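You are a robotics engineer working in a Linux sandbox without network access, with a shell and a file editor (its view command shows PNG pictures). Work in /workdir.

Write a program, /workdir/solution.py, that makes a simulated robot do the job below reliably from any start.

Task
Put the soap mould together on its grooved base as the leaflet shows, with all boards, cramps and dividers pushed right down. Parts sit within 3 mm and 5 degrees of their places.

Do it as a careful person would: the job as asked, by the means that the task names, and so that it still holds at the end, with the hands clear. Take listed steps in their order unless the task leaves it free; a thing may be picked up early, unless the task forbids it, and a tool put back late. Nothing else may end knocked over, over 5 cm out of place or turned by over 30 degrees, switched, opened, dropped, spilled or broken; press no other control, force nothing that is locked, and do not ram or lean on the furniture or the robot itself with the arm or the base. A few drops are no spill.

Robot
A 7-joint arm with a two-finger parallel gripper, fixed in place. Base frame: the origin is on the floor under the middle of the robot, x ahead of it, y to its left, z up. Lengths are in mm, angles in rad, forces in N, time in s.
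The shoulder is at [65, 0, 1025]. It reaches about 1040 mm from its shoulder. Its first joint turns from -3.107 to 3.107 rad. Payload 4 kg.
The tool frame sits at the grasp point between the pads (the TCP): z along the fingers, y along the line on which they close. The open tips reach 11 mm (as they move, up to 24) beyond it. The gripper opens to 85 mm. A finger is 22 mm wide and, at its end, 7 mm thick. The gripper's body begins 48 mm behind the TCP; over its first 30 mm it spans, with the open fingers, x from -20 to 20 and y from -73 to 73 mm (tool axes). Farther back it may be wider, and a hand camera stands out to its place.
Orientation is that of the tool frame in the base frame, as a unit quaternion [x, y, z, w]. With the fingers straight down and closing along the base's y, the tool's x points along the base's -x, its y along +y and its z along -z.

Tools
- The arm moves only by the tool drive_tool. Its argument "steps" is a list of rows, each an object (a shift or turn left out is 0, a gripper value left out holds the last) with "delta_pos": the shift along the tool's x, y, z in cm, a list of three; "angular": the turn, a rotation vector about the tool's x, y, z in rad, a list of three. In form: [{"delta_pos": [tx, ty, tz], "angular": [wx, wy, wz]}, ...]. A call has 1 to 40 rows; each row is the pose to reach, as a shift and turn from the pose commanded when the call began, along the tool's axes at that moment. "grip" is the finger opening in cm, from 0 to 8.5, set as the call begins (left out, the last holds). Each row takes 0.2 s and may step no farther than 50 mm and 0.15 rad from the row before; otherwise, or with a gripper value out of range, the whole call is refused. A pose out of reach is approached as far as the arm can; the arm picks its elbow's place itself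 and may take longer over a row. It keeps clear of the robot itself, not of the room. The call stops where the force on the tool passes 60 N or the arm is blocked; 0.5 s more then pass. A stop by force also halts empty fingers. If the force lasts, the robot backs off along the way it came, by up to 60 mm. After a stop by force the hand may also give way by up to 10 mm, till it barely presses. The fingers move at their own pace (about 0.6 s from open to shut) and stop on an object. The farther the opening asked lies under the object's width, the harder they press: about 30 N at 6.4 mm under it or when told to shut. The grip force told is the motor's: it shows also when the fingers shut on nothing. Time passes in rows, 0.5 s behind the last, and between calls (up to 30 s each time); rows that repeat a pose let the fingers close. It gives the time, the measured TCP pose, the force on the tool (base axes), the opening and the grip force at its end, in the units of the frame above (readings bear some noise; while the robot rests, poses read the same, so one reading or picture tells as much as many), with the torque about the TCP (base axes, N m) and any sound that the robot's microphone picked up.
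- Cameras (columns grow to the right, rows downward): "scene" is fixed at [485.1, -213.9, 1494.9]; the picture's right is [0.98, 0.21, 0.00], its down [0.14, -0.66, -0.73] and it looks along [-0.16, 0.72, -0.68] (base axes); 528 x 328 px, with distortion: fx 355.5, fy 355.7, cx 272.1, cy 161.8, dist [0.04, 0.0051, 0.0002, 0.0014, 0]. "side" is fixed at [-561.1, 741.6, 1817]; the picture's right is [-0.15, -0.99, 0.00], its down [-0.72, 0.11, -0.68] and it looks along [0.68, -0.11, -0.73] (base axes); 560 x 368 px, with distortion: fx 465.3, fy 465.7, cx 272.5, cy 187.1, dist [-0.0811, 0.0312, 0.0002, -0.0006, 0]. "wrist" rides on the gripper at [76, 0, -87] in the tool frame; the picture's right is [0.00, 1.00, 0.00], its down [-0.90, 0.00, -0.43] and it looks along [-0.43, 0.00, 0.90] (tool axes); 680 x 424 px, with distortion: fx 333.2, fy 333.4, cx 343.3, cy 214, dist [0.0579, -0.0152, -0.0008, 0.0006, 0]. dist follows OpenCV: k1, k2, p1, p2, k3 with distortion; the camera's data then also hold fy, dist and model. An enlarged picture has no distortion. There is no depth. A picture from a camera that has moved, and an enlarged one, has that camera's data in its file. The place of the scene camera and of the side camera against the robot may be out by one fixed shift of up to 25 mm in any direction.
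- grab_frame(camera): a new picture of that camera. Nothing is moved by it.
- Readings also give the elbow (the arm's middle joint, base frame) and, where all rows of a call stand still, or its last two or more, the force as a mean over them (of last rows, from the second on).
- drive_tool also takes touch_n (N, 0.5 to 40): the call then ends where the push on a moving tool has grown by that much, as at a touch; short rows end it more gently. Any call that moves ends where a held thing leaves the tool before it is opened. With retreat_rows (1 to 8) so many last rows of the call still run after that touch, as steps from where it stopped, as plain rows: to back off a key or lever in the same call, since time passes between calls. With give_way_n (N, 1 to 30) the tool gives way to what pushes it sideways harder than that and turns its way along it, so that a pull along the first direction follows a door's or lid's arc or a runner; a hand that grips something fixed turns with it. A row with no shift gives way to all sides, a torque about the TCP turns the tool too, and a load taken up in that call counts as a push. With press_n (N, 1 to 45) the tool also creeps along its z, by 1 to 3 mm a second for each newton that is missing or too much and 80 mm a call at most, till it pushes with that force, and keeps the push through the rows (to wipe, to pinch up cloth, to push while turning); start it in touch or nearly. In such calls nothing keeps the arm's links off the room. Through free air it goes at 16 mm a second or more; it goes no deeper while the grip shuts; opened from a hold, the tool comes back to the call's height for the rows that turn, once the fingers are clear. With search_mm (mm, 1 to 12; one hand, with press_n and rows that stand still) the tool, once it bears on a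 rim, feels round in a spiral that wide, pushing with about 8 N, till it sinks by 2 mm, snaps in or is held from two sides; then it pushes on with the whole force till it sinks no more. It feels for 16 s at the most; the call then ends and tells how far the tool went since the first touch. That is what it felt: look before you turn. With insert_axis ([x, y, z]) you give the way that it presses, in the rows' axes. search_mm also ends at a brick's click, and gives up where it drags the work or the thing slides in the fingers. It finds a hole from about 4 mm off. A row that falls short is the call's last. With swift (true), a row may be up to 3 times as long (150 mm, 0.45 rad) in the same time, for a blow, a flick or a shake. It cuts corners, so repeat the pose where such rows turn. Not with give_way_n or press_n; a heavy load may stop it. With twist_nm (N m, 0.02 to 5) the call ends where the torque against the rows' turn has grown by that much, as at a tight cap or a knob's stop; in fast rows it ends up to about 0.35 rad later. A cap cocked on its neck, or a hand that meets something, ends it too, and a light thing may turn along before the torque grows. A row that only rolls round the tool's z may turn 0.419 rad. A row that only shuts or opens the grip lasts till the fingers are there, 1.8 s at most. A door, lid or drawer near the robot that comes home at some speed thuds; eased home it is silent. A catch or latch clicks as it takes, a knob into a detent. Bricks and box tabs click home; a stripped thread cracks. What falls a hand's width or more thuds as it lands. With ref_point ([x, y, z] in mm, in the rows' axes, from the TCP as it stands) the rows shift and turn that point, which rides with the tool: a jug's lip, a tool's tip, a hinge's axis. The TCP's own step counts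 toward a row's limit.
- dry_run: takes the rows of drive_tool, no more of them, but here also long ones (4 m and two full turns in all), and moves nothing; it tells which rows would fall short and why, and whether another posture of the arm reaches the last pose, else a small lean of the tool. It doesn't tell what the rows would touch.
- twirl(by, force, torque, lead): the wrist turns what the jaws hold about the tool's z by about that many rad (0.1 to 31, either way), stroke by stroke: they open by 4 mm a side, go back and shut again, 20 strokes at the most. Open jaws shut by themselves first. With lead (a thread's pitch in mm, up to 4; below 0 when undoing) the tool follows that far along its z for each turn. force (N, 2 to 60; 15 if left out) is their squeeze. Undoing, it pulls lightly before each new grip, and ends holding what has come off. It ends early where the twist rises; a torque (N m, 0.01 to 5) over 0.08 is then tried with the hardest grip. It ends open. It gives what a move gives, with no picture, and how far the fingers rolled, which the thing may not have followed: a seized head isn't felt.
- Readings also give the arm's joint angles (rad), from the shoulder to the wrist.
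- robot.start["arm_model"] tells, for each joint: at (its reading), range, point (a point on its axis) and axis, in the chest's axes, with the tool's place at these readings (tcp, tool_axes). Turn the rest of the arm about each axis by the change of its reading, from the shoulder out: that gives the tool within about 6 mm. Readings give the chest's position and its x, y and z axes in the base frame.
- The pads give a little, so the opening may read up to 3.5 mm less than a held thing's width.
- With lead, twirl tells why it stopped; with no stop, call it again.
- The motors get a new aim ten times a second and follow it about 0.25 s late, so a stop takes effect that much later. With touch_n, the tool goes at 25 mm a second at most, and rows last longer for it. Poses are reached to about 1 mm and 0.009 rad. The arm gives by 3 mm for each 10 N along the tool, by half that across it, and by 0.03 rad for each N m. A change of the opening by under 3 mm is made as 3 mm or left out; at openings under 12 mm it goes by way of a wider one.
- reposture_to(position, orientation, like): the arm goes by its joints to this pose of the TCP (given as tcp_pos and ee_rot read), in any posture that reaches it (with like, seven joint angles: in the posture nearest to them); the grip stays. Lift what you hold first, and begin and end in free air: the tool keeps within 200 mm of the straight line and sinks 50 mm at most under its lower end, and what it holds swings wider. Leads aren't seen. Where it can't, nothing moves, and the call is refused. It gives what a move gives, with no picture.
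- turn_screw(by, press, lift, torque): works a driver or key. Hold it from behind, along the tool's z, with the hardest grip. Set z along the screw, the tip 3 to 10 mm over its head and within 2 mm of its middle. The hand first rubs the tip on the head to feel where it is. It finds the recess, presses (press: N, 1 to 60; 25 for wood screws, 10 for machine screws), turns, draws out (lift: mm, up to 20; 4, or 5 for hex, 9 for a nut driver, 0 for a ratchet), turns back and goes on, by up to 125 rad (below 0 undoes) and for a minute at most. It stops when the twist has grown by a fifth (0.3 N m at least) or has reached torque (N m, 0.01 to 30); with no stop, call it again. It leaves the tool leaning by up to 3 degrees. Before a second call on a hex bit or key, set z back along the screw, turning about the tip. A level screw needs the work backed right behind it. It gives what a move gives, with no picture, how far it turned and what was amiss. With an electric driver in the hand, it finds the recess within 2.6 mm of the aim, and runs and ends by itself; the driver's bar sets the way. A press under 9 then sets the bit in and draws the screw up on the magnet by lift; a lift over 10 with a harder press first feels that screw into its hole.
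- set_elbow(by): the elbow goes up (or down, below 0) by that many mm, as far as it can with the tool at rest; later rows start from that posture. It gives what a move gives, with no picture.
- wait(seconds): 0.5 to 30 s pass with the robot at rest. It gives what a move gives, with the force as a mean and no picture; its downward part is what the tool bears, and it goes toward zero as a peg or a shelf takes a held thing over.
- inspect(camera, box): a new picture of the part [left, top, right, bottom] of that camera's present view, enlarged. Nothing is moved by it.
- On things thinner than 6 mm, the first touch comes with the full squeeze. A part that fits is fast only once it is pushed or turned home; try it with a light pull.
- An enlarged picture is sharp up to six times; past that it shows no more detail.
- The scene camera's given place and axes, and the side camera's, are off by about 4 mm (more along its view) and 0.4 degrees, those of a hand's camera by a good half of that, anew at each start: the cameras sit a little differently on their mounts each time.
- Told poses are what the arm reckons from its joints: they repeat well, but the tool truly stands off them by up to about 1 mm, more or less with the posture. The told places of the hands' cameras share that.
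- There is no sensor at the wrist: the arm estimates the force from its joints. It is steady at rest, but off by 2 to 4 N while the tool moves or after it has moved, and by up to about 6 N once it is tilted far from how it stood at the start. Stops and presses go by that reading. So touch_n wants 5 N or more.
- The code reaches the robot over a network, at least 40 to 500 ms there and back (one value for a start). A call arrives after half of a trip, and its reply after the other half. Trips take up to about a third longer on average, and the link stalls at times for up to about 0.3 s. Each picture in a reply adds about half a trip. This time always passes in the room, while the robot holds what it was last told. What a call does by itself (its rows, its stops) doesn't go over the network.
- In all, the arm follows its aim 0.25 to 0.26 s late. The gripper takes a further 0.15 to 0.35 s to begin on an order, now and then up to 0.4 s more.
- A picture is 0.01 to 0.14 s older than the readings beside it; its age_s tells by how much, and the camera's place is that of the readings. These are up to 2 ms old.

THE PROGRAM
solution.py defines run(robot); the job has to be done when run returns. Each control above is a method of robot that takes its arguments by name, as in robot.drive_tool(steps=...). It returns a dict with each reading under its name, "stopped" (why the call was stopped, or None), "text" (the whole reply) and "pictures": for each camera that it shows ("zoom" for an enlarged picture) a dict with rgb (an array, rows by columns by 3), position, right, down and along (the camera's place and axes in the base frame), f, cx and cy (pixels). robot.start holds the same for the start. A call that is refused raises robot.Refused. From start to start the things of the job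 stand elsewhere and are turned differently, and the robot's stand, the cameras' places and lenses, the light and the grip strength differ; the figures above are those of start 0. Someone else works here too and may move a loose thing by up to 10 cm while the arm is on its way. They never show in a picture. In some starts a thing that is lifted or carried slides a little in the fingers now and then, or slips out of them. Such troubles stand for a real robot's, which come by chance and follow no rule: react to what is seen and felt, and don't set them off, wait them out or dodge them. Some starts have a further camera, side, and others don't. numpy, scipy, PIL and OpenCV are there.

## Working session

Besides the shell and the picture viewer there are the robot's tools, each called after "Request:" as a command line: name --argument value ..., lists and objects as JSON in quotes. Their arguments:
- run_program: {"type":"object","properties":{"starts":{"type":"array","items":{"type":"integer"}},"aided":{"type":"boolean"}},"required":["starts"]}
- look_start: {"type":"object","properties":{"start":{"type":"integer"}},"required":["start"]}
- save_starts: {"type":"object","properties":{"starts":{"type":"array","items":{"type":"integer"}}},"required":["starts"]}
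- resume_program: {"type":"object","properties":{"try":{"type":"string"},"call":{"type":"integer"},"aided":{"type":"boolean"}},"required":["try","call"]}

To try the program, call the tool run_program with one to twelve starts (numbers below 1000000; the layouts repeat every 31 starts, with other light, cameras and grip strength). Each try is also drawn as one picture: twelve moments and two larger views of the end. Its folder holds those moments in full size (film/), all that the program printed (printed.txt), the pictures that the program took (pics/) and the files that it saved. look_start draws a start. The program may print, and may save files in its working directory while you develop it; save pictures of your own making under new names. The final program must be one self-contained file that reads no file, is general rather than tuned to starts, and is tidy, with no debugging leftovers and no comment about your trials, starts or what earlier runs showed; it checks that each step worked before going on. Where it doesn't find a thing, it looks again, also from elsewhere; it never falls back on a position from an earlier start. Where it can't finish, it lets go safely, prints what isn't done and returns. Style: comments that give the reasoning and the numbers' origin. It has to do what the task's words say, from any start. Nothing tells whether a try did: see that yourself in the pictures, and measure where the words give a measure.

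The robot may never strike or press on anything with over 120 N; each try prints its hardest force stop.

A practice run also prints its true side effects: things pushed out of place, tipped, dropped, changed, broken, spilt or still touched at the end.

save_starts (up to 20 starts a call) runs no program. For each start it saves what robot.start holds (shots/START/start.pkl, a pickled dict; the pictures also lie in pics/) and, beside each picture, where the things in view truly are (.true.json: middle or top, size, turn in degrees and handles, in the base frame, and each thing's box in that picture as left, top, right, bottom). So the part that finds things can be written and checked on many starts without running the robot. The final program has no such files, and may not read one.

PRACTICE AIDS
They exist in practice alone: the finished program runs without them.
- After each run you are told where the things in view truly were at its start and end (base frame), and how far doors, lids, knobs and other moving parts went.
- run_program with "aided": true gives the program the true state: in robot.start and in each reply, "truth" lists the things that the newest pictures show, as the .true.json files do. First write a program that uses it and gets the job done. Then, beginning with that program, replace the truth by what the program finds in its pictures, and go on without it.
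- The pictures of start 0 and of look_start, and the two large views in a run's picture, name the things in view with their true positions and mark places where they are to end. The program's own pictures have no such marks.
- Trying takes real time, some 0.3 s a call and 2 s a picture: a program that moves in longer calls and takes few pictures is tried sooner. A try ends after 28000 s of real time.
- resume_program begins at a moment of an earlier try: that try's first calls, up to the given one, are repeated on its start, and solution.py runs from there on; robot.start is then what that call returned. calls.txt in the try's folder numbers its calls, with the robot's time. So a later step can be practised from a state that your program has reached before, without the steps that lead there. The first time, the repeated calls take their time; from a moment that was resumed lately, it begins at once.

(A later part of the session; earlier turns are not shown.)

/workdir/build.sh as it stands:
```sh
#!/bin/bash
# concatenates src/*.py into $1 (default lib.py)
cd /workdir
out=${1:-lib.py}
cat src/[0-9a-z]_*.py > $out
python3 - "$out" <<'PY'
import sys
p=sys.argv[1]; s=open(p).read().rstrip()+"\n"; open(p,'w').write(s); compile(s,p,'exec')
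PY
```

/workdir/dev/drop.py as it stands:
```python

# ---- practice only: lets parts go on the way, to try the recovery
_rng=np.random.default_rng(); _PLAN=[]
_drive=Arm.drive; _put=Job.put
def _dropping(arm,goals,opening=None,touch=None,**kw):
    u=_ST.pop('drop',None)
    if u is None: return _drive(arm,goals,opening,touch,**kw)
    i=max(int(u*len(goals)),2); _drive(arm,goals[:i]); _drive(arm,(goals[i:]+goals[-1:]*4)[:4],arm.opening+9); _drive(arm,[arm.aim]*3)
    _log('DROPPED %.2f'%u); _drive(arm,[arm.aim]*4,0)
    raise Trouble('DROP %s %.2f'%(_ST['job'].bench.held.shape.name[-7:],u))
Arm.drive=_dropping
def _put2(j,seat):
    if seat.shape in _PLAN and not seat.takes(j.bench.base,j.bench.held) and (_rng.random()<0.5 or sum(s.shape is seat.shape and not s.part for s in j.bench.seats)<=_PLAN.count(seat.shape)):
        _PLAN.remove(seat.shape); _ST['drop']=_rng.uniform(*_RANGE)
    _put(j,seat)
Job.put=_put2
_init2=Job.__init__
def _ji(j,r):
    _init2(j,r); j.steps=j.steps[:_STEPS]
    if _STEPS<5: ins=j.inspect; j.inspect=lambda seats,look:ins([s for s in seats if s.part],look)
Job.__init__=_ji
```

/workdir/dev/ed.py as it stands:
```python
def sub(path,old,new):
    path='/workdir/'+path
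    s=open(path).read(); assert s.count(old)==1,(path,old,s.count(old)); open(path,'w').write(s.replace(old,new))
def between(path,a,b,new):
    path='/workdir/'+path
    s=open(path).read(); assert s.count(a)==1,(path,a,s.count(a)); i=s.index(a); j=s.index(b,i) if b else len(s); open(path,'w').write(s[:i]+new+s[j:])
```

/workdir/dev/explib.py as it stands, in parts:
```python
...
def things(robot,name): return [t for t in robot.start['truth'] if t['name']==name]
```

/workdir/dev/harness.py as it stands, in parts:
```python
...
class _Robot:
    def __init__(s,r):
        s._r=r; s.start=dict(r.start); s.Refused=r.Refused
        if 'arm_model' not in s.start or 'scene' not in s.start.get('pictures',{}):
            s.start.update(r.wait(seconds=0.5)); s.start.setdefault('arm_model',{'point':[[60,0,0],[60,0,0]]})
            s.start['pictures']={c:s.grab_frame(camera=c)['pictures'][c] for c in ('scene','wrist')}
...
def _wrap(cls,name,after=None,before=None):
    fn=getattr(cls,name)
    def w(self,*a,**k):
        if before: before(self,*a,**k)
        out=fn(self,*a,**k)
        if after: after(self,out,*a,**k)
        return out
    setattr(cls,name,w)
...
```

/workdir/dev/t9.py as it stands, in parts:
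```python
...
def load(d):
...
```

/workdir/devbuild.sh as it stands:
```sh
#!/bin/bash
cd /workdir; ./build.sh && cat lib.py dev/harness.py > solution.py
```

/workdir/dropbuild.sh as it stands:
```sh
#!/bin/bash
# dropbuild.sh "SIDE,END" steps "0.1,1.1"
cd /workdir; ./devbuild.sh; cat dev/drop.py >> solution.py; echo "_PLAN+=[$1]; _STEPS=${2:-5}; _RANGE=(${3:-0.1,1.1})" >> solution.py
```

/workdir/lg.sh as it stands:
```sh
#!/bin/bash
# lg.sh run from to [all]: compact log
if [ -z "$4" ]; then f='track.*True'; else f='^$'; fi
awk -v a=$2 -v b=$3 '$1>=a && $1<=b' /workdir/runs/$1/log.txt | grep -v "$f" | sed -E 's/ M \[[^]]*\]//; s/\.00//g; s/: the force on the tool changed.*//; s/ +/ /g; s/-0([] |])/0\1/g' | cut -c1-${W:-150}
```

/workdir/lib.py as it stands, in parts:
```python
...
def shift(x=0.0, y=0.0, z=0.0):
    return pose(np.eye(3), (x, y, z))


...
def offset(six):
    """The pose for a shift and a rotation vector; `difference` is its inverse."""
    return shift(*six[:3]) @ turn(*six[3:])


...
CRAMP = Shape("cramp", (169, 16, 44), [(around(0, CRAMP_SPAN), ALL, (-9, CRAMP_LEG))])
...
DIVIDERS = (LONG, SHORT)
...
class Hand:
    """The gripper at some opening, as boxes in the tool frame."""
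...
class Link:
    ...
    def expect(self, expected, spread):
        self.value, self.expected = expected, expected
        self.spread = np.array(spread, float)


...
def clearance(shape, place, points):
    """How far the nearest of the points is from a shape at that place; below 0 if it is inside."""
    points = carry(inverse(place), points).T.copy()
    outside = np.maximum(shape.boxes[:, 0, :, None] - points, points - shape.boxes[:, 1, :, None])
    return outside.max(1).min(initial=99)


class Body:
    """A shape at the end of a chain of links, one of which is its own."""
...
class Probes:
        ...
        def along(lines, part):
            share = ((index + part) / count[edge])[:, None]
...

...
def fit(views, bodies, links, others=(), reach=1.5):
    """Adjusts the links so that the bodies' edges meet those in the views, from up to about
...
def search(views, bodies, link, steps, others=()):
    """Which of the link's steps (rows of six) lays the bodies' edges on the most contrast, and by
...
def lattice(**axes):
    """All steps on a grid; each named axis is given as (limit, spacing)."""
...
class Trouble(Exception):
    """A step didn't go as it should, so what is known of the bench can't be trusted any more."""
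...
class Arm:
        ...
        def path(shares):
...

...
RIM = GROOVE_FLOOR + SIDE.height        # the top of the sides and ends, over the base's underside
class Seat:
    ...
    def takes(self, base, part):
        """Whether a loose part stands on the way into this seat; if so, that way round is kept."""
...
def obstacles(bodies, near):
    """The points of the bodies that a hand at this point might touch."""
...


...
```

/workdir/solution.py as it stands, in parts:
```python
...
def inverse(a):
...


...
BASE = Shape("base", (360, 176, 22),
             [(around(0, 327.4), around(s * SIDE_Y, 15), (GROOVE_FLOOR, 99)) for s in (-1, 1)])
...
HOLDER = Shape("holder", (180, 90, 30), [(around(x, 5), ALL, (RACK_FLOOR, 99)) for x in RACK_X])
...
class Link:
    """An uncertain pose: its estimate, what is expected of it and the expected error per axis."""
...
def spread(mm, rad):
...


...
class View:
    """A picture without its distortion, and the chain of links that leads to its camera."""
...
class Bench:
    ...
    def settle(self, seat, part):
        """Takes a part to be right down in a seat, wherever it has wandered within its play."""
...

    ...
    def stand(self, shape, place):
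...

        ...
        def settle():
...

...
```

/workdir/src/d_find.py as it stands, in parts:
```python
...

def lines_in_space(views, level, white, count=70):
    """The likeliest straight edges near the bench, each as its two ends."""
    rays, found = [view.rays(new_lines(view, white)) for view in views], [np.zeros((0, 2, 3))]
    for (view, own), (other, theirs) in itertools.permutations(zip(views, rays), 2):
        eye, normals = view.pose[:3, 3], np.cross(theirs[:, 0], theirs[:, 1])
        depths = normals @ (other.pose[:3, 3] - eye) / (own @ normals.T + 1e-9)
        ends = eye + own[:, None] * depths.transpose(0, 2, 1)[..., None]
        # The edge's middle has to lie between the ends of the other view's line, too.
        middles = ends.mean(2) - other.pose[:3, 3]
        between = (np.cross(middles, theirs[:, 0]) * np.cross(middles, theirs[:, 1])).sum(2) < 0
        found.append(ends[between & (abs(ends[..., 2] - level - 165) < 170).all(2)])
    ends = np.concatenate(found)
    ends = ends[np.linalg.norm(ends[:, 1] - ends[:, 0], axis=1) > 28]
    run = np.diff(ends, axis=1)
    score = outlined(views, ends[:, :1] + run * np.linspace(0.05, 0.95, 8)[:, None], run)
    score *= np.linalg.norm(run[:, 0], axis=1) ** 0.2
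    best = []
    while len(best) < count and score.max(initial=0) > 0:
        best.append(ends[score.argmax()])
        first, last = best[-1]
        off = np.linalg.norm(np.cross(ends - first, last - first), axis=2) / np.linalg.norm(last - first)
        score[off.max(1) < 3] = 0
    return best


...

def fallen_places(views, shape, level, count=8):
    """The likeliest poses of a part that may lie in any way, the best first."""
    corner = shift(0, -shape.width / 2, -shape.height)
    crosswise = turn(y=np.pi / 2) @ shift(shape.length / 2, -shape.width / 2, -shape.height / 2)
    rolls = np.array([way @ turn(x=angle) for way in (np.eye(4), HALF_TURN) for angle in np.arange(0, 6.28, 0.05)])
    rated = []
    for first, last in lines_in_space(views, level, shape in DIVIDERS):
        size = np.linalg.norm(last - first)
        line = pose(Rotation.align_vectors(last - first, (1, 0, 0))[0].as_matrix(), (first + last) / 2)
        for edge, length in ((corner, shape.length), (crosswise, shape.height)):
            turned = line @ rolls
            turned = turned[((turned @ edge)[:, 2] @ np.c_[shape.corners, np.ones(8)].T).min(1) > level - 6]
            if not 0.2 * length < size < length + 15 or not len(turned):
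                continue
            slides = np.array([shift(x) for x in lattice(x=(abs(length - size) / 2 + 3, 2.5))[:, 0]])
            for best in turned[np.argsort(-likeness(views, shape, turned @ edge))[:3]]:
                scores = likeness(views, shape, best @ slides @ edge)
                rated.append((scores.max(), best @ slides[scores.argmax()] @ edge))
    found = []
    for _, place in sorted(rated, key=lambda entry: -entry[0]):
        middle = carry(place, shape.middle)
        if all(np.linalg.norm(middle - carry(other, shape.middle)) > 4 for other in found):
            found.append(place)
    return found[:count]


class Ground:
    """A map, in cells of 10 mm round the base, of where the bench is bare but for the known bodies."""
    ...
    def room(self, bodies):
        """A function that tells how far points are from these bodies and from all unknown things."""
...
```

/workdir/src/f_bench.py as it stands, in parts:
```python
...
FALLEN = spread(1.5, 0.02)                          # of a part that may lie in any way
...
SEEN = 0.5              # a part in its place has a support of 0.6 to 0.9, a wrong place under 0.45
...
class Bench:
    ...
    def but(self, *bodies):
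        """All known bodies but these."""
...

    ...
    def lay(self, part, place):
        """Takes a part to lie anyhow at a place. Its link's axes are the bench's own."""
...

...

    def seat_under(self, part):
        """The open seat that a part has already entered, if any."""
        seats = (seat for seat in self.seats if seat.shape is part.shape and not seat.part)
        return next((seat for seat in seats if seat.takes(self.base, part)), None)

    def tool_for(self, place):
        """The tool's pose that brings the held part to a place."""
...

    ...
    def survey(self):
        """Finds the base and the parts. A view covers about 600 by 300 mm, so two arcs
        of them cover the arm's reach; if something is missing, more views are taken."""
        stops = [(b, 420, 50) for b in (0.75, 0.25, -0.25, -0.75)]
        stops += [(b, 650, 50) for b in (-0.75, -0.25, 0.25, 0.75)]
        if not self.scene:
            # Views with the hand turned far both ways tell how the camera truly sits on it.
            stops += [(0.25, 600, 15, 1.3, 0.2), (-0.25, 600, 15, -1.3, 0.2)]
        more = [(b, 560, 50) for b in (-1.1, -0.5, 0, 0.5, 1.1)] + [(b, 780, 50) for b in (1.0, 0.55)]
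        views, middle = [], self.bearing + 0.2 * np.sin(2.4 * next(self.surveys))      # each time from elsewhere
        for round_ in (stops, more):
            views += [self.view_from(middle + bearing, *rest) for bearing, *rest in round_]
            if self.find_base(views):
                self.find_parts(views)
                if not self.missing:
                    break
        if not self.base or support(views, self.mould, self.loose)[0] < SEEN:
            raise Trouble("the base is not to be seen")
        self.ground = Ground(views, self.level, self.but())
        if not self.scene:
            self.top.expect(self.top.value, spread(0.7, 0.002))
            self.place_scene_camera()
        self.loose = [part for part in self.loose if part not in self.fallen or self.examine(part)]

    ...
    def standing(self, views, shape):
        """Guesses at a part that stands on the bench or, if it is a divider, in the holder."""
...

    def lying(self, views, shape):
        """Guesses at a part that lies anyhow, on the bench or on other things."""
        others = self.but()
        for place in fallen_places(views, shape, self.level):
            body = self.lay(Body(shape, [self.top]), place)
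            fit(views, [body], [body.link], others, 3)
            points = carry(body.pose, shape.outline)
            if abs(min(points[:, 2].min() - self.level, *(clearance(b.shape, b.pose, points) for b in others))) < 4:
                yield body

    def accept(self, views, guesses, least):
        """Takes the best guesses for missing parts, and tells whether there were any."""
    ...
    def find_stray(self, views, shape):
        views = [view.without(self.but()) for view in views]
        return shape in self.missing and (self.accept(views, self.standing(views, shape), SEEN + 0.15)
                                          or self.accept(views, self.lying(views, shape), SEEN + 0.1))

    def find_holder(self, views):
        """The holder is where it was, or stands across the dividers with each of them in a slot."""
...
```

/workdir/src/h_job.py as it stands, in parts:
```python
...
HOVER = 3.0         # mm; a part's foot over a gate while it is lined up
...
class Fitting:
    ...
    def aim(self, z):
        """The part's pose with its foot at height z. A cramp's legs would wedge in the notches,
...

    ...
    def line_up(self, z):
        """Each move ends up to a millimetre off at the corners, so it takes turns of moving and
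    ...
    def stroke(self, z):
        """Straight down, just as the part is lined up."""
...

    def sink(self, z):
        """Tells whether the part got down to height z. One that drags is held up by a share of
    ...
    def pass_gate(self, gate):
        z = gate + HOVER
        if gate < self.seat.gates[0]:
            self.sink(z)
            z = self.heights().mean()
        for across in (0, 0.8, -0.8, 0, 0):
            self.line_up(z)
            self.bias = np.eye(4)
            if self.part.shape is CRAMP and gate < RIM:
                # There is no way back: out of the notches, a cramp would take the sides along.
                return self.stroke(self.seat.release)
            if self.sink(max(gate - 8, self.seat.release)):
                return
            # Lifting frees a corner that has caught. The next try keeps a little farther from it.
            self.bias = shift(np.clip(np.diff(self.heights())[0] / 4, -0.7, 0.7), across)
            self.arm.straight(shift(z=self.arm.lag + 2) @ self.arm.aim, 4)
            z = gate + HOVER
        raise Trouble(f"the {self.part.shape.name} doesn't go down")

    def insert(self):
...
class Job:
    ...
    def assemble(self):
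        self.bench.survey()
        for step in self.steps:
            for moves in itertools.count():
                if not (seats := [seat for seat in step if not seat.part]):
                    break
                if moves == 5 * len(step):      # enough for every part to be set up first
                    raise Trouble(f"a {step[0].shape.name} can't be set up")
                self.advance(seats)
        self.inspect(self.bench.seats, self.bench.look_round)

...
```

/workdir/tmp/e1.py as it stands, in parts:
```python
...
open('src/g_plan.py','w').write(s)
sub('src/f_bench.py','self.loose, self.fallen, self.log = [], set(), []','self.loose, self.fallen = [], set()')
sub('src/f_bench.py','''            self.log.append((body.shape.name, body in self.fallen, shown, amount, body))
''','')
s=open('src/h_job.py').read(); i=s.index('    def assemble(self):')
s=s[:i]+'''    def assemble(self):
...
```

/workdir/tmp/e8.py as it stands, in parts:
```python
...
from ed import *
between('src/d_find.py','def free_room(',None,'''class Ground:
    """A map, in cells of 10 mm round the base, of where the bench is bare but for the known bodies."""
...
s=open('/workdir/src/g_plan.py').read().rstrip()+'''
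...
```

```bash
cd /workdir && W=200 ./lg.sh 033_start53 610 915 | grep -E "EXAMINE|TROUBLE|PICK|DRAG" | cut -c1-190 | head -20; W=200 ./lg.sh 033_start53 666 672 | cut -c1-200; cat dev/t9.py | head -40
```

```text
 617 556.2 TROUBLE a short divider is not to be found
 642 588.5 EXAMINE short divider False [541.1 662.8 793.1] up [-0.89 0.3 0.34] miss [-124.10388585 -175.82805708 -5.08383133]
 642 588.5 TROUBLE a short divider is not to be found
 671 637.3 TROUBLE the arm falls short
 674 640.4 TROUBLE a short divider is not to be found
 699 680.1 EXAMINE short divider False [507.8 710.0 772.1] up [ 0.01 -0.3 0.95] miss [-138.80992172 -188.99938251 15.87621453]
 699 680.1 TROUBLE a short divider is not to be found
 724 713.4 EXAMINE short divider False [501.6 708.6 788.1] up [-0.89 0.33 0.3 ] miss [-1.32567574e+02 -1.87571431e+02 -1.47994367e-01]
 724 713.4 TROUBLE a short divider is not to be found
 753 763.1 TROUBLE the arm falls short
 756 766.1 TROUBLE a short divider is not to be found
 796 837.9 EXAMINE short divider True [453.4 814.6 767.5] up [-0. 0.51 0.86] miss [ -84.37184979 -293.55154426 20.5219804 ]
 796 837.9 PICK short divider [440.1 802.8 737.3] x -25.666666666666668 pitch 0.78 depth 3.7 roll 0
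 800 848.0 TROUBLE the short divider is no longer where it was
 833 905.5 TROUBLE a short divider is not to be found
 865 963.1 TROUBLE a short divider is not to be found
 905 1033.6 EXAMINE short divider True [453.5 814.8 767.3] up [-0. 0.51 0.86] miss [ -84.4649257 -293.76069603 20.69176666]
 905 1033.6 PICK short divider [440.0 803.0 737.2] x 25.66666666666666 pitch -0.78 depth 3.7 roll 0
 909 1043.7 TROUBLE the short divider is no longer where it was
 667 632.1 drive [-61.88 -268.66 -29.50|215 0 -451]x10 F [-1.6 -3.0 0.9] w 0.0 
 669 635.0 drive [-88.29 -316.20 -42.10|258 0 -542]x11 F [-1.6 -2.2 0.6] w 0.0 
 671 637.3 drive [195.06 77.57 93.02|-43 0 90]x9 F [-0.7 -2.4 0.7] w 0.0 
 671 637.3 TROUBLE the arm falls short
# offline: survey + turn planner on saved states
from viz import *
import time,types,lib
S={s.name:s for s in (BASE,SIDE,END,CRAMP,LONG,SHORT,HOLDER)}
def load(d):
    st=pickle.load(open('runs/%s/state.pkl'%d,'rb')); start,REC,_=pickle.load(open('runs/%s/rec.pkl'%d,'rb'))
    truth={}
    for name,kw,r in REC[-30:]:
        for t in r.get('truth') or []:
            if t['name'] in SH: truth[tuple(np.round(np.array(t['centre'])/4))]=(SH[t['name']][0],np.array(t['centre']))
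    arm=Arm(types.SimpleNamespace(start=start)); b=Bench(arm,sum(leaflet(),[])); b.mount.value=st['mount']; b.top=Link(st['top'],spread(.7,.002)); b.scene=True
    b.base=b.stand(BASE,st['bodies'][0][1])
    n=int(open('runs/%s/printed.txt'%d).read().split('seat ')[-1][0])
    for seat in b.seats[:n]:
        if n==1: seat=min(b.seats[:2],key=lambda s:min(np.linalg.norm(c-carry(b.base.pose@s.place,SIDE.middle)) for _,c in truth.values()))
        b.settle(seat,Body(seat.shape,[Link(b.base.pose@seat.place)]))
    views=[View(P,[Link(hand,POSTURE),b.mount],[Body(Hand(85),[Link(hand)])]) for P,_,hand in st['views']][:8]
    return b,views,truth
def desc(b,g,place):
    t=place@g.tool; p=b.arm.polar(t); return 'd %.0f yaw %.1f tilt %.2f %.2f strain %.0f'%(p[1],p[3],p[4],p[5],strain(b,t,g.width+11))
if __name__=='__main__':
  for d in sys.argv[1:]:
    b,views,truth=load(d); t=time.time(); assert b.find_base(views); b.find_parts(views); b.ground=Ground(views,b.level,b.but())
    print(d,'%.1f s'%(time.time()-t),'missing',[s.name for s in b.missing],[(x.shape.name[-7:],x in b.fallen,int(min(np.linalg.norm(c-carry(x.pose,x.shape.middle)) for s,c in truth.values() if s is x.shape))) for x in b.loose if x in b.fallen or min(np.linalg.norm(c-carry(x.pose,x.shape.middle)) for s,c in truth.values() if s is x.shape)>2])
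    for part in b.loose:
        keep=part.pose
        for k in range(3):
            if part.upright: break
            t=time.time(); plan=choose_turn(b,part); c=b.least
            if not plan: print("drag",part.corners.mean(0),choose_drag(b,part),time.time()-t); break
            g,place=plan
            print('   ',part.shape.name[-7:],np.round(part.pose[2,:3],2),'%.1fs cost %.0f'%(time.time()-t,c),'edges' if g.by_edges else 'faces','x %.0f p %.2f dep %.0f w %.0f |'%(g.x,g.pitch,g.depth,g.width),desc(b,g,part.pose),'|',desc(b,g,place))
            b.lay(part,place)
        if k: b.lay(part,keep)
```

```bash
cd /workdir && for d in runs/033_start*; do python3 - $d <<'EOF'
import sys,re
d=sys.argv[1]; out=[]; put=False
for l in open(d+'/log.txt'):
    if ' PUT ' in l: put=True
    m=re.search(r'track (.*) held True .*\[(.*)\|(.*)\]',l)
    if m and put:
        put=False; t=[float(x) for x in m[2].split()]; r=[float(x) for x in m[3].split()]
        if max(map(abs,t))>1.5 or abs(r[1])>25: out.append((l.split()[0],m[1][-7:],t[0],t[2],r[1]))
print(d[-7:],out)
EOF
done; grep -l "left the tool" runs/*/log.txt | sed 's/runs.//; s/.log.txt//' | tr '\n' ' '; ls -d runs/02[0-5]_* | sed 's/runs.//' | tr '\n' ' '
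```

```text
start35 [('68', 'ng side', -1.36, -0.0, -36.0), ('97', 'ort end', 1.13, -2.62, -1.0), ('238', 'divider', -0.35, -3.81, 5.0), ('283', 'divider', 2.44, -19.32, -13.0), ('360', 'divider', 1.71, 1.09, -14.0), ('403', 'divider', 0.26, -5.22, 13.0)]
start38 []
start42 [('40', 'ng side', -1.35, -0.88, -59.0), ('100', 'ort end', 0.23, -2.4, -8.0)]
start44 [('211', 'cramp', 2.15, 1.0, -7.0), ('390', 'divider', 1.64, 0.5, -2.0)]
start48 [('128', 'ort end', 0.64, -5.72, 5.0), ('394', 'divider', -0.42, -6.3, 5.0)]
start52 [('155', 'cramp', 1.92, -1.19, 6.0), ('202', 'cramp', 0.38, 1.76, 36.0)]
start53 [('123', 'ort end', -0.57, -6.76, 16.0), ('245', 'divider', -0.59, -7.03, 4.0), ('283', 'divider', 0.27, -3.91, 13.0)]
start55 [('106', 'ort end', -0.74, -5.96, -17.0), ('211', 'cramp', 0.38, -9.1, -24.0)]
start56 [('69', 'ng side', 0.35, 0.17, -64.0)]
start58 [('65', 'ng side', 0.39, 3.14, 9.0)]
start59 [('167', 'cramp', 0.41, 1.79, -6.0)]
start60 []
020_start8 021_start8 023_start14 023_start5 024_start5 025_start7 026_start1 026_start13 026_start19 026_start9 027_start0 027_start1 027_start5 029_start5 020_start8 021_start23 021_start8 022_start23 023_start0 023_start14 023_start16 023_start2 023_start23 023_start5 024_start16 024_start2 024_start23 024_start5 025_start11 025_start2 025_start23 025_start7 
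```

```bash
cd /workdir && cat > tmp/e2.py <<'EOF'
import sys; sys.path.insert(0,'dev')
from ed import *
sub('src/f_bench.py','''        self.ground = Ground(views, self.level, self.but())
        if not self.scene:
''','''        if not self.scene:
            self.ground = Ground(views, self.level, self.but())
''')
sub('src/f_bench.py','''    def lying(self, views, shape):
        """Guesses at a part that lies anyhow, on the bench or on other things."""
        others = self.but()
        for place in fallen_places(views, shape, self.level):
''','''    def entered(self, views, shape):
        """Guesses at a part that stands on its way into an open seat."""
        for seat in self.open_seats(shape):
            half = (seat.gates[0] - seat.floor) / 2
            body = self.lay(Body(shape, [self.top]), self.base.pose @ seat.place @ shift(z=half))
            step = search(views, [body], body.link, lattice(z=(half + 1, 0.5)), self.but())[0]
            body.link.expect(body.link.value @ offset(step), FALLEN)
            fit(views, [body], [body.link], self.but(), 3)
            yield body

    def lying(self, views, shape):
        """Guesses at a part that lies anyhow, on the bench or on other things. None has fallen before
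        the first survey, and what wasn't bare bench then is no part: the leaflet has drawings of them."""
        if not self.ground:
            return
        others, room_at = self.but(), self.ground.room([])
        for place in fallen_places(views, shape, self.level, lambda points: room_at(points) > 5):
''')
sub('src/f_bench.py','''        return shape in self.missing and (self.accept(views, self.standing(views, shape), SEEN + 0.15)
                                          or self.accept(views, self.lying(views, shape), SEEN + 0.1))
''','''        return shape in self.missing and (self.accept(views, self.standing(views, shape), SEEN + 0.15)
                                          or self.accept(views, [*self.entered(views, shape),
                                                                 *self.lying(views, shape)], SEEN + 0.1))
''')
sub('src/f_bench.py','''    def seat_under(self, part):
        """The open seat that a part has already entered, if any."""
        seats = (seat for seat in self.seats if seat.shape is part.shape and not seat.part)
        return next((seat for seat in seats if seat.takes(self.base, part)), None)
''','''    def open_seats(self, shape):
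        return [seat for seat in self.seats if seat.shape is shape and not seat.part]

    def seat_under(self, part):
        """The open seat that a part has already entered, if any."""
        return next((seat for seat in self.open_seats(part.shape) if seat.takes(self.base, part)), None)
''')
sub('src/d_find.py','''def lines_in_space(views, level, white, count=70):
    """The likeliest straight edges near the bench, each as its two ends."""''','''def lines_in_space(views, level, over_bench, white, count=70):
    """The likeliest straight edges near the bench, each as its two ends."""''')
sub('src/d_find.py','''    ends = ends[np.linalg.norm(ends[:, 1] - ends[:, 0], axis=1) > 28]''','''    ends = ends[(np.linalg.norm(ends[:, 1] - ends[:, 0], axis=1) > 28) & over_bench(ends.mean(1))]''')
sub('src/d_find.py','def fallen_places(views, shape, level, count=8):','def fallen_places(views, shape, level, over_bench, count=8):')
sub('src/d_find.py','lines_in_space(views, level, shape in DIVIDERS)','lines_in_space(views, level, over_bench, shape in DIVIDERS)')
sub('src/h_job.py','''        for across in (0, 0.8, -0.8, 0, 0):
            self.line_up(z)
            self.bias = np.eye(4)
            if self.part.shape is CRAMP and gate < RIM:
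                # There is no way back: out of the notches, a cramp would take the sides along.
                return self.stroke(self.seat.release)
            if self.sink(max(gate - 8, self.seat.release)):
                return
''','''        for across in (0, 0.8, -0.8, 0, 0):
            self.line_up(z)
            self.bias = np.eye(4)
            if self.part.shape is CRAMP and gate < RIM:
                # There is no way back: out of the notches, a cramp would take the sides along.
                return self.stroke(self.seat.release)
            tool = self.bench.tool_for(self.aim(through))
            if clearance(Hand(self.arm.opening), tool, obstacles(self.bench.mould, tool[:3, 3])) < -1.5:
                raise Trouble(f"the {self.part.shape.name} has slid too deep between the fingers")
            if self.sink(through):
                return
''')
sub('src/h_job.py','''        z = gate + HOVER
        if gate < self.seat.gates[0]:''','''        z, through = gate + HOVER, max(gate - 8, self.seat.release)
        if gate < self.seat.gates[0]:''')
sub('src/h_job.py','''                if not (seats := [seat for seat in step if not seat.part]):''','''                if not (seats := self.bench.open_seats(step[0].shape)):''')
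EOF
python3 tmp/e2.py && ./devbuild.sh && cat > dev/ground.py <<'EOF'
# draws the first survey's ground map of runs (needs ground.pkl)
import pickle,sys,cv2,numpy as np
ims=[]
for d in sys.argv[1:]:
    bare,corner,bodies,sh=pickle.load(open('runs/%s/ground.pkl'%d,'rb'))
    im=cv2.cvtColor(cv2.resize(bare.T.astype(np.uint8)*140,None,fx=2,fy=2,interpolation=0),8)
    for c in bodies: cv2.polylines(im,[cv2.convexHull(((c[:,:2]-corner)/5).astype(np.int32))],True,(0,255,255))
    cv2.circle(im,tuple(((sh[:2]-corner)/5).astype(int).tolist()),5,(0,0,255),-1)
    ims.append(im[::-1])
ims+=[ims[0]*0]*(-len(ims)%4)
cv2.imwrite('tmp/a.png',np.vstack([np.hstack(ims[i:i+4]) for i in range(0,len(ims),4)]))
EOF
cat >> dev/harness.py <<'EOF'
_wrap(Bench,'place_scene_camera',lambda b,out:_pk.dump((b.ground.bare,b.ground.corner,[x.corners for x in b.but()],b.arm.shoulder),open('ground.pkl','wb')))
EOF
./devbuild.sh; grep -n "" runs/033_start53/calls.txt | sed -n 508,513p | cut -c1-100
```

```text
508:508 439.1 s grab_frame
509:509 439.1 s grab_frame
510:510 440.9 s drive_tool
511:511 442.7 s drive_tool
512:512 444.6 s drive_tool
513:513 448.6 s drive_tool
```

```bash
cd /workdir && python3 - <<'EOF'
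import sys; sys.path.insert(0,'dev')
from ed import *
sub('dev/harness.py',"""            s.start.update(r.wait(seconds=0.5));""","""            _ST['resumed']=True; s.start.update(r.wait(seconds=0.5));""")
open('dev/harness.py','a').write("""def _closed(g,*a):
    if _ST.get('resumed'): g.bare=ndimage.binary_closing(g.bare,cv2.getStructuringElement(2,(11,11)))
_wrap(Ground,'__init__',_closed)
""")
EOF
./devbuild.sh
```

```text
(no output)
```

Request:
resume_program --try "033_start53" --call 511 --aided true

```text
start 53: the program ran to its end; ended at 1926 s after 603 calls; force stops 0; side effects: none; picture: runs/034_start53/film.png
truly, at the start (base frame, mm): grooved mould base middle [417.0, 486.0, 742.0], turned -36.0 degrees; long mould side middle [219.0, 615.0, 762.0], turned 50.0 degrees; short mould end middle [67.0, 619.0, 759.0], turned -1.0 degrees; dark wooden cramp middle [438.0, 285.0, 753.0], turned 57.0 degrees; long mould side middle [209.0, 662.0, 762.0], turned 52.0 degrees; short mould end middle [117.0, 729.0, 759.0], turned -142.0 degrees; dark wooden cramp middle [278.0, 382.0, 753.0], turned -139.0 degrees; long white divider middle [678.0, 348.0, 774.0], turned 33.0 degrees; short white divider middle [702.0, 310.0, 774.0], turned -57.0 degrees; short white divider middle [726.0, 273.0, 774.0], turned -57.0 degrees; short white divider middle [750.0, 235.0, 774.0], turned -57.0 degrees; divider holder middle [714.0, 291.0, 746.0], turned -57.0 degrees
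truly, at the end (base frame, mm): grooved mould base middle [417.0, 487.0, 742.0], turned -36.0 degrees; long mould side middle [453.0, 537.0, 777.0], turned 144.0 degrees; short mould end middle [317.0, 558.0, 781.0], turned -36.0 degrees; dark wooden cramp middle [297.0, 572.0, 798.0], turned -36.0 degrees; long mould side middle [380.0, 436.0, 777.0], turned -36.0 degrees; short mould end middle [517.0, 414.0, 781.0], turned 144.0 degrees; dark wooden cramp middle [536.0, 400.0, 798.0], turned -36.0 degrees; long white divider middle [417.0, 486.0, 788.0], turned 144.0 degrees; short white divider middle [417.0, 486.0, 788.0], turned -36.0 degrees; short white divider middle [465.0, 452.0, 823.0], turned -35.0 degrees; short white divider middle [751.0, 234.0, 774.0], turned -57.0 degrees
The mould is not finished: the base is not to be seen. Parts not in place: long side, long side, short end, short end, cramp, cramp, long divider, short divider, short divider, short divider.
real 1392 s ['38:base is not to be seen', '74:base is not to be seen', '111:base is not to be seen', '144:arm falls short', '147:base is not to be seen', '184:base is not to be seen', '220:base is not to be seen', '253:arm falls short', '256:base is not to be seen', '297:base is not to be seen', '333:base is not to be seen', '370:base is not to be seen', '407:base is not to be seen', '440:arm falls short', '443:base is not to be seen', '484:base is not to be seen', '520:base is not to be seen', '553:arm falls short', '556:base is not to be seen', '594:base is not to be seen']
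```

```bash
cd /workdir && python3 - <<'EOF'
import sys; sys.path.insert(0,'dev')
from ed import *
between('dev/harness.py','def _closed(g,*a):',None,'''def _dump(b):
    if b.scene: _pk.dump(dict(mount=b.mount.value,top=b.top.value,base=b.base.pose,holder=b.holder and b.holder.pose,seats=[(s.place,s.part and s.part.pose) for s in b.seats],bare=np.packbits(b.ground.bare),corner=b.ground.corner,shoulder=b.arm.shoulder,scene=b.scene.pose),open('state_%d.pkl'%_ST['n'],'wb'))
_wrap(Bench,'survey',None,_dump)
_STATE=None
def _restore(j,*a):
    if not(_STATE and _ST.get('resumed')): return
    import base64; s=_pk.loads(base64.b64decode(_STATE)); b=j.bench; j.arm.shoulder=s['shoulder']
    b.mount.value=s['mount']; b.top=Link(s['top'],spread(.7,.002)); b.base=b.stand(BASE,s['base']); b.holder=None if s['holder'] is None else b.stand(HOLDER,s['holder'])
    for seat,(place,p) in zip(b.seats,s['seats']):
        seat.place=place
        if p is not None: b.settle(seat,Body(seat.shape,[Link(p)]))
    g=b.ground=Ground.__new__(Ground); g.corner=s['corner']; g.bare=np.unpackbits(s['bare'])[:161*161].reshape(161,161)>0
    b.scene=View(j.arm.robot.start['pictures']['scene'],[b.top,Link(inverse(b.top.value)@s['scene'],spread(15,.007))],j.arm.limbs)
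_wrap(Job,'__init__',_restore)
''')
EOF
cat > withstate.sh <<'EOF'
#!/bin/bash
# withstate.sh RUN call : appends the saved bench state to solution.py (after devbuild/dropbuild), for resume_program
cd /workdir; echo "_STATE='$(base64 -w0 runs/$1/state_$2.pkl)'" >> solution.py
EOF
chmod +x withstate.sh; ./dropbuild.sh "CRAMP" 3 "0.25,0.95"
```

```text
(no output)
```

Request:
run_program --starts '[0,2,3,4,6,10,12,15]' --aided true

```text
start 0: the program ran to its end; ended at 1776 s after 834 calls; force stops 0; side effects: mould side0 on the floor; picture: runs/035_start0/film.png
truly, at the start (base frame, mm): grooved mould base middle [446.0, 563.0, 753.0], turned -46.0 degrees; long mould side middle [242.0, 668.0, 773.0], turned 53.0 degrees; short mould end middle [53.0, 782.0, 769.0], turned 26.0 degrees; dark wooden cramp middle [412.0, 373.0, 764.0], turned 66.0 degrees; long mould side middle [187.0, 683.0, 773.0], turned 49.0 degrees; short mould end middle [98.0, 676.0, 769.0], turned -35.0 degrees; dark wooden cramp middle [271.0, 522.0, 764.0], turned 44.0 degrees; long white divider middle [594.0, 336.0, 785.0], turned 32.0 degrees; short white divider middle [618.0, 298.0, 785.0], turned -58.0 degrees; short white divider middle [641.0, 260.0, 785.0], turned -58.0 degrees; short white divider middle [665.0, 221.0, 785.0], turned -58.0 degrees
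truly, at the end (base frame, mm): grooved mould base middle [446.0, 563.0, 753.0], turned -46.0 degrees; long mould side middle [291.0, 354.0, 9.0], turned -70.0 degrees; short mould end middle [53.0, 782.0, 769.0], turned 26.0 degrees; dark wooden cramp middle [398.0, 343.0, 750.0], turned -119.0 degrees; long mould side middle [401.0, 520.0, 788.0], turned -46.0 degrees; short mould end middle [98.0, 676.0, 769.0], turned -35.0 degrees; dark wooden cramp middle [243.0, 490.0, 750.0], turned -136.0 degrees; long white divider middle [594.0, 336.0, 785.0], turned 32.0 degrees; short white divider middle [618.0, 298.0, 785.0], turned -58.0 degrees; short white divider middle [641.0, 260.0, 785.0], turned -58.0 degrees; short white divider middle [665.0, 221.0, 785.0], turned -58.0 degrees; divider holder middle [630.0, 279.0, 757.0], turned -58.0 degrees
The mould is not finished: a long side is not to be found. Parts not in place: long side, short end, short end, cramp, cramp, long divider, short divider, short divider, short divider.
real 1755 s ['38:row 25: held thing left tool; commanded ', '68:arm falls short', '99:down0', '103:long side has shifted in fingers', '106:long side has shifted in fingers', '117:long side is no longer where it was', '194:a long side is not to be found', '224:arm falls short', '242:a long side is not to be found', '271:arm falls short', '289:a long side is not to be found', '336:a long side is not to be found', '339:arm falls short', '366:arm falls short', '384:a long side is not to be found', '430:a long side is not to be found', '433:arm falls short', '460:arm falls short', '478:a long side is not to be found', '481:arm falls short', '508:arm falls short', '526:a long side is not to be found', '572:a long side is not to be found', '575:arm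 falls short', '602:arm falls short', '620:a long side is not to be found', '667:a long side is not to be found', '696:arm falls short', '714:a long side is not to be found', '717:arm falls short', '744:arm falls short', '762:a long side is not to be found', '808:a long side is not to be found']

start 2: the program ran to its end; ended at 436 s after 337 calls; force stops 0; side effects: none; picture: runs/035_start2/film.png
truly, at the start (base frame, mm): grooved mould base middle [473.0, 441.0, 753.0], turned -39.0 degrees; long mould side middle [291.0, 584.0, 773.0], turned 50.0 degrees; short mould end middle [210.0, 741.0, 770.0], turned 40.0 degrees; dark wooden cramp middle [471.0, 235.0, 764.0], turned 64.0 degrees; long mould side middle [283.0, 661.0, 773.0], turned 49.0 degrees; short mould end middle [132.0, 637.0, 770.0], turned 121.0 degrees; dark wooden cramp middle [280.0, 387.0, 764.0], turned 15.0 degrees; long white divider middle [639.0, 201.0, 785.0], turned 53.0 degrees; short white divider middle [675.0, 174.0, 785.0], turned -37.0 degrees; short white divider middle [711.0, 147.0, 785.0], turned -37.0 degrees; short white divider middle [747.0, 120.0, 785.0], turned -37.0 degrees; divider holder middle [693.0, 160.0, 757.0], turned -37.0 degrees; leaflet middle [650.0, 589.0, 875.0], turned -46.0 degrees
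truly, at the end (base frame, mm): grooved mould base middle [473.0, 441.0, 753.0], turned -39.0 degrees; long mould side middle [513.0, 489.0, 788.0], turned 141.0 degrees; short mould end middle [570.0, 364.0, 792.0], turned 141.0 degrees; dark wooden cramp middle [359.0, 533.0, 810.0], turned 141.0 degrees; long mould side middle [435.0, 393.0, 788.0], turned -39.0 degrees; short mould end middle [378.0, 518.0, 792.0], turned -39.0 degrees; dark wooden cramp middle [589.0, 349.0, 809.0], turned 141.0 degrees; long white divider middle [639.0, 201.0, 785.0], turned 53.0 degrees; short white divider middle [675.0, 174.0, 785.0], turned -37.0 degrees; short white divider middle [711.0, 147.0, 785.0], turned -37.0 degrees; short white divider middle [747.0, 120.0, 785.0], turned -37.0 degrees; divider holder middle [693.0, 160.0, 757.0], turned -37.0 degrees; leaflet middle [650.0, 589.0, 875.0], turned -46.0 degrees
real 485 s ['155:DROP cramp 0.33', '193:down0', '219:down2']

start 3: the program ran to its end; ended at 355 s after 293 calls; force stops 0; side effects: none; picture: runs/035_start3/film.png
truly, at the start (base frame, mm): grooved mould base middle [510.0, 441.0, 741.0], turned -48.0 degrees; long mould side middle [360.0, 598.0, 761.0], turned 38.0 degrees; short mould end middle [248.0, 768.0, 758.0], turned 162.0 degrees; dark wooden cramp middle [428.0, 260.0, 752.0], turned 38.0 degrees; long mould side middle [327.0, 617.0, 761.0], turned 40.0 degrees; short mould end middle [256.0, 625.0, 758.0], turned 143.0 degrees; dark wooden cramp middle [312.0, 410.0, 752.0], turned 41.0 degrees; long white divider middle [642.0, 189.0, 773.0], turned 51.0 degrees; short white divider middle [676.0, 160.0, 773.0], turned -39.0 degrees; short white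 divider middle [711.0, 132.0, 773.0], turned -39.0 degrees; short white divider middle [746.0, 103.0, 773.0], turned -39.0 degrees
truly, at the end (base frame, mm): grooved mould base middle [510.0, 441.0, 741.0], turned -48.0 degrees; long mould side middle [465.0, 400.0, 776.0], turned -48.0 degrees; short mould end middle [594.0, 351.0, 780.0], turned 132.0 degrees; dark wooden cramp middle [412.0, 551.0, 797.0], turned -48.0 degrees; long mould side middle [556.0, 483.0, 776.0], turned 132.0 degrees; short mould end middle [428.0, 532.0, 780.0], turned -48.0 degrees; dark wooden cramp middle [609.0, 333.0, 797.0], turned 132.0 degrees; long white divider middle [642.0, 189.0, 773.0], turned 51.0 degrees; short white divider middle [676.0, 160.0, 773.0], turned -39.0 degrees; short white divider middle [711.0, 132.0, 773.0], turned -39.0 degrees; short white divider middle [746.0, 103.0, 773.0], turned -39.0 degrees; divider holder middle [694.0, 146.0, 745.0], turned -39.0 degrees; leaflet middle [775.0, 553.0, 863.0], turned -29.0 degrees
real 426 s ['199:DROP cramp 0.61']

start 4: the program ran to its end; ended at 947 s after 553 calls; force stops 0; side effects: none; picture: runs/035_start4/film.png
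truly, at the start (base frame, mm): grooved mould base middle [344.0, 476.0, 756.0], turned -40.0 degrees; long mould side middle [188.0, 625.0, 776.0], turned 47.0 degrees; short mould end middle [52.0, 607.0, 773.0], turned -30.0 degrees; dark wooden cramp middle [269.0, 316.0, 767.0], turned 45.0 degrees; long mould side middle [143.0, 629.0, 776.0], turned 49.0 degrees; short mould end middle [19.0, 743.0, 773.0], turned -80.0 degrees; dark wooden cramp middle [195.0, 441.0, 767.0], turned 48.0 degrees; long white divider middle [564.0, 306.0, 788.0], turned 49.0 degrees; short white divider middle [598.0, 276.0, 788.0], turned -41.0 degrees; short white divider middle [632.0, 247.0, 788.0], turned -41.0 degrees; short white divider middle [666.0, 218.0, 788.0], turned -41.0 degrees; leaflet middle [507.0, 781.0, 878.0], turned -26.0 degrees
truly, at the end (base frame, mm): grooved mould base middle [344.0, 476.0, 756.0], turned -40.0 degrees; long mould side middle [384.0, 523.0, 791.0], turned 140.0 degrees; short mould end middle [250.0, 554.0, 795.0], turned -40.0 degrees; dark wooden cramp middle [231.0, 570.0, 813.0], turned 140.0 degrees; long mould side middle [305.0, 428.0, 791.0], turned -40.0 degrees; short mould end middle [439.0, 397.0, 795.0], turned 140.0 degrees; dark wooden cramp middle [458.0, 382.0, 812.0], turned 140.0 degrees; long white divider middle [564.0, 306.0, 788.0], turned 49.0 degrees; short white divider middle [598.0, 276.0, 788.0], turned -41.0 degrees; short white divider middle [632.0, 247.0, 788.0], turned -41.0 degrees; short white divider middle [666.0, 218.0, 788.0], turned -41.0 degrees; divider holder middle [615.0, 262.0, 760.0], turned -41.0 degrees
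real 896 s ['212:DROP cramp 0.90', '245:fingers met something beside cramp', '278:fingers met something beside cramp', '311:fingers met something beside cramp', '358:fingers met something beside cramp', '405:fingers met something beside cramp', '408:arm falls short', '444:down0', '471:down2']

start 6: the program ran to its end; ended at 521 s after 289 calls; force stops 0; side effects: none; picture: runs/035_start6/film.png
truly, at the start (base frame, mm): grooved mould base middle [660.0, 180.0, 759.0], turned -87.0 degrees; long mould side middle [650.0, 414.0, 779.0], turned 9.0 degrees; short mould end middle [478.0, 542.0, 775.0], turned 158.0 degrees; dark wooden cramp middle [503.0, 173.0, 770.0], turned 2.0 degrees; long mould side middle [654.0, 468.0, 779.0], turned 7.0 degrees; short mould end middle [634.0, 628.0, 775.0], turned 111.0 degrees; dark wooden cramp middle [532.0, 277.0, 770.0], turned 5.0 degrees; long white divider middle [676.0, -59.0, 791.0], turned 20.0 degrees; short white divider middle [692.0, -101.0, 791.0], turned -70.0 degrees; short white divider middle [707.0, -143.0, 791.0], turned -70.0 degrees; short white divider middle [723.0, -185.0, 791.0], turned -70.0 degrees; divider holder middle [700.0, -122.0, 763.0], turned -70.0 degrees
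truly, at the end (base frame, mm): grooved mould base middle [660.0, 180.0, 759.0], turned -87.0 degrees; long mould side middle [721.0, 183.0, 794.0], turned 93.0 degrees; short mould end middle [654.0, 302.0, 797.0], turned -87.0 degrees; dark wooden cramp middle [653.0, 327.0, 815.0], turned -87.0 degrees; long mould side middle [598.0, 176.0, 794.0], turned -87.0 degrees; short mould end middle [666.0, 57.0, 797.0], turned 93.0 degrees; dark wooden cramp middle [668.0, 33.0, 815.0], turned -87.0 degrees; long white divider middle [676.0, -59.0, 791.0], turned 20.0 degrees; short white divider middle [692.0, -101.0, 791.0], turned -70.0 degrees; short white divider middle [707.0, -143.0, 791.0], turned -70.0 degrees; short white divider middle [723.0, -185.0, 791.0], turned -70.0 degrees; divider holder middle [700.0, -122.0, 763.0], turned -70.0 degrees
real 504 s ['204:DROP cramp 0.65']

start 10: the program ran to its end; ended at 414 s after 289 calls; force stops 0; side effects: none; picture: runs/035_start10/film.png
truly, at the start (base frame, mm): grooved mould base middle [425.0, 427.0, 756.0], turned -49.0 degrees; long mould side middle [234.0, 537.0, 776.0], turned 46.0 degrees; short mould end middle [104.0, 583.0, 773.0], turned -167.0 degrees; dark wooden cramp middle [381.0, 217.0, 767.0], turned 44.0 degrees; long mould side middle [193.0, 548.0, 776.0], turned 46.0 degrees; short mould end middle [166.0, 719.0, 773.0], turned -148.0 degrees; dark wooden cramp middle [247.0, 277.0, 767.0], turned 51.0 degrees; long white divider middle [574.0, 226.0, 788.0], turned 45.0 degrees; short white divider middle [606.0, 194.0, 788.0], turned -45.0 degrees; short white divider middle [638.0, 162.0, 788.0], turned -45.0 degrees; short white divider middle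 [669.0, 130.0, 788.0], turned -45.0 degrees
truly, at the end (base frame, mm): grooved mould base middle [425.0, 427.0, 756.0], turned -49.0 degrees; long mould side middle [472.0, 468.0, 791.0], turned 131.0 degrees; short mould end middle [505.0, 334.0, 795.0], turned 131.0 degrees; dark wooden cramp middle [329.0, 539.0, 812.0], turned -49.0 degrees; long mould side middle [378.0, 387.0, 791.0], turned -49.0 degrees; short mould end middle [345.0, 521.0, 795.0], turned -49.0 degrees; dark wooden cramp middle [521.0, 316.0, 812.0], turned -49.0 degrees; long white divider middle [574.0, 226.0, 788.0], turned 45.0 degrees; short white divider middle [606.0, 194.0, 788.0], turned -45.0 degrees; short white divider middle [638.0, 162.0, 788.0], turned -45.0 degrees; short white divider middle [669.0, 130.0, 788.0], turned -45.0 degrees; divider holder middle [622.0, 178.0, 760.0], turned -45.0 degrees
real 440 s ['52:ng side@15', '208:DROP cramp 0.64']

start 12: the program ran to its end; ended at 503 s after 405 calls; force stops 0; side effects: none; picture: runs/035_start12/film.png
truly, at the start (base frame, mm): grooved mould base middle [469.0, 463.0, 756.0], turned -46.0 degrees; long mould side middle [349.0, 649.0, 776.0], turned 43.0 degrees; short mould end middle [320.0, 388.0, 773.0], turned -114.0 degrees; dark wooden cramp middle [416.0, 260.0, 767.0], turned 67.0 degrees; long mould side middle [254.0, 619.0, 776.0], turned 40.0 degrees; short mould end middle [316.0, 753.0, 773.0], turned 151.0 degrees; dark wooden cramp middle [235.0, 378.0, 767.0], turned 34.0 degrees; long white divider middle [572.0, 189.0, 788.0], turned 61.0 degrees; short white divider middle [611.0, 167.0, 788.0], turned -29.0 degrees; short white divider middle [651.0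, 145.0, 788.0], turned -29.0 degrees; short white divider middle [690.0, 123.0, 788.0], turned -29.0 degrees
truly, at the end (base frame, mm): grooved mould base middle [469.0, 463.0, 756.0], turned -46.0 degrees; long mould side middle [514.0, 506.0, 791.0], turned 134.0 degrees; short mould end middle [384.0, 552.0, 795.0], turned -47.0 degrees; dark wooden cramp middle [368.0, 570.0, 813.0], turned 133.0 degrees; long mould side middle [424.0, 421.0, 791.0], turned -46.0 degrees; short mould end middle [553.0, 375.0, 795.0], turned 133.0 degrees; dark wooden cramp middle [571.0, 357.0, 812.0], turned 133.0 degrees; long white divider middle [572.0, 189.0, 788.0], turned 61.0 degrees; short white divider middle [611.0, 167.0, 788.0], turned -29.0 degrees; short white divider middle [651.0, 145.0, 788.0], turned -29.0 degrees; short white divider middle [690.0, 123.0, 788.0], turned -29.0 degrees; divider holder middle [631.0, 156.0, 760.0], turned -29.0 degrees; leaflet middle [732.0, 590.0, 878.0], turned -51.0 degrees
real 540 s ['182:DROP cramp 0.63', '234:down0', '235:row 6: held thing left tool; commanded p', '273:down0', '299:down2']

start 15: the program ran to its end; ended at 454 s after 341 calls; force stops 0; side effects: none; picture: runs/035_start15/film.png
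truly, at the start (base frame, mm): grooved mould base middle [480.0, 447.0, 746.0], turned -38.0 degrees; long mould side middle [324.0, 616.0, 766.0], turned 47.0 degrees; short mould end middle [118.0, 581.0, 763.0], turned 7.0 degrees; dark wooden cramp middle [411.0, 230.0, 757.0], turned -124.0 degrees; long mould side middle [244.0, 583.0, 766.0], turned 49.0 degrees; short mould end middle [75.0, 665.0, 763.0], turned -55.0 degrees; dark wooden cramp middle [259.0, 393.0, 757.0], turned 36.0 degrees; long white divider middle [638.0, 216.0, 778.0], turned 70.0 degrees; short white divider middle [680.0, 201.0, 778.0], turned -20.0 degrees; short white divider middle [723.0, 186.0, 778.0], turned -20.0 degrees; short white divider middle [765.0, 171.0, 778.0], turned -20.0 degrees
truly, at the end (base frame, mm): grooved mould base middle [480.0, 448.0, 746.0], turned -38.0 degrees; long mould side middle [442.0, 399.0, 781.0], turned -38.0 degrees; short mould end middle [383.0, 523.0, 785.0], turned -38.0 degrees; dark wooden cramp middle [597.0, 358.0, 802.0], turned -38.0 degrees; long mould side middle [518.0, 496.0, 781.0], turned 142.0 degrees; short mould end middle [577.0, 373.0, 785.0], turned 142.0 degrees; dark wooden cramp middle [364.0, 538.0, 802.0], turned -38.0 degrees; long white divider middle [638.0, 216.0, 778.0], turned 70.0 degrees; short white divider middle [680.0, 201.0, 778.0], turned -20.0 degrees; short white divider middle [723.0, 186.0, 778.0], turned -20.0 degrees; short white divider middle [765.0, 171.0, 778.0], turned -20.0 degrees; divider holder middle [701.0, 194.0, 750.0], turned -20.0 degrees; leaflet middle [702.0, 571.0, 868.0], turned -50.0 degrees
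real 491 s ['200:DROP cramp 0.43', '239:down0', '265:down2']
```

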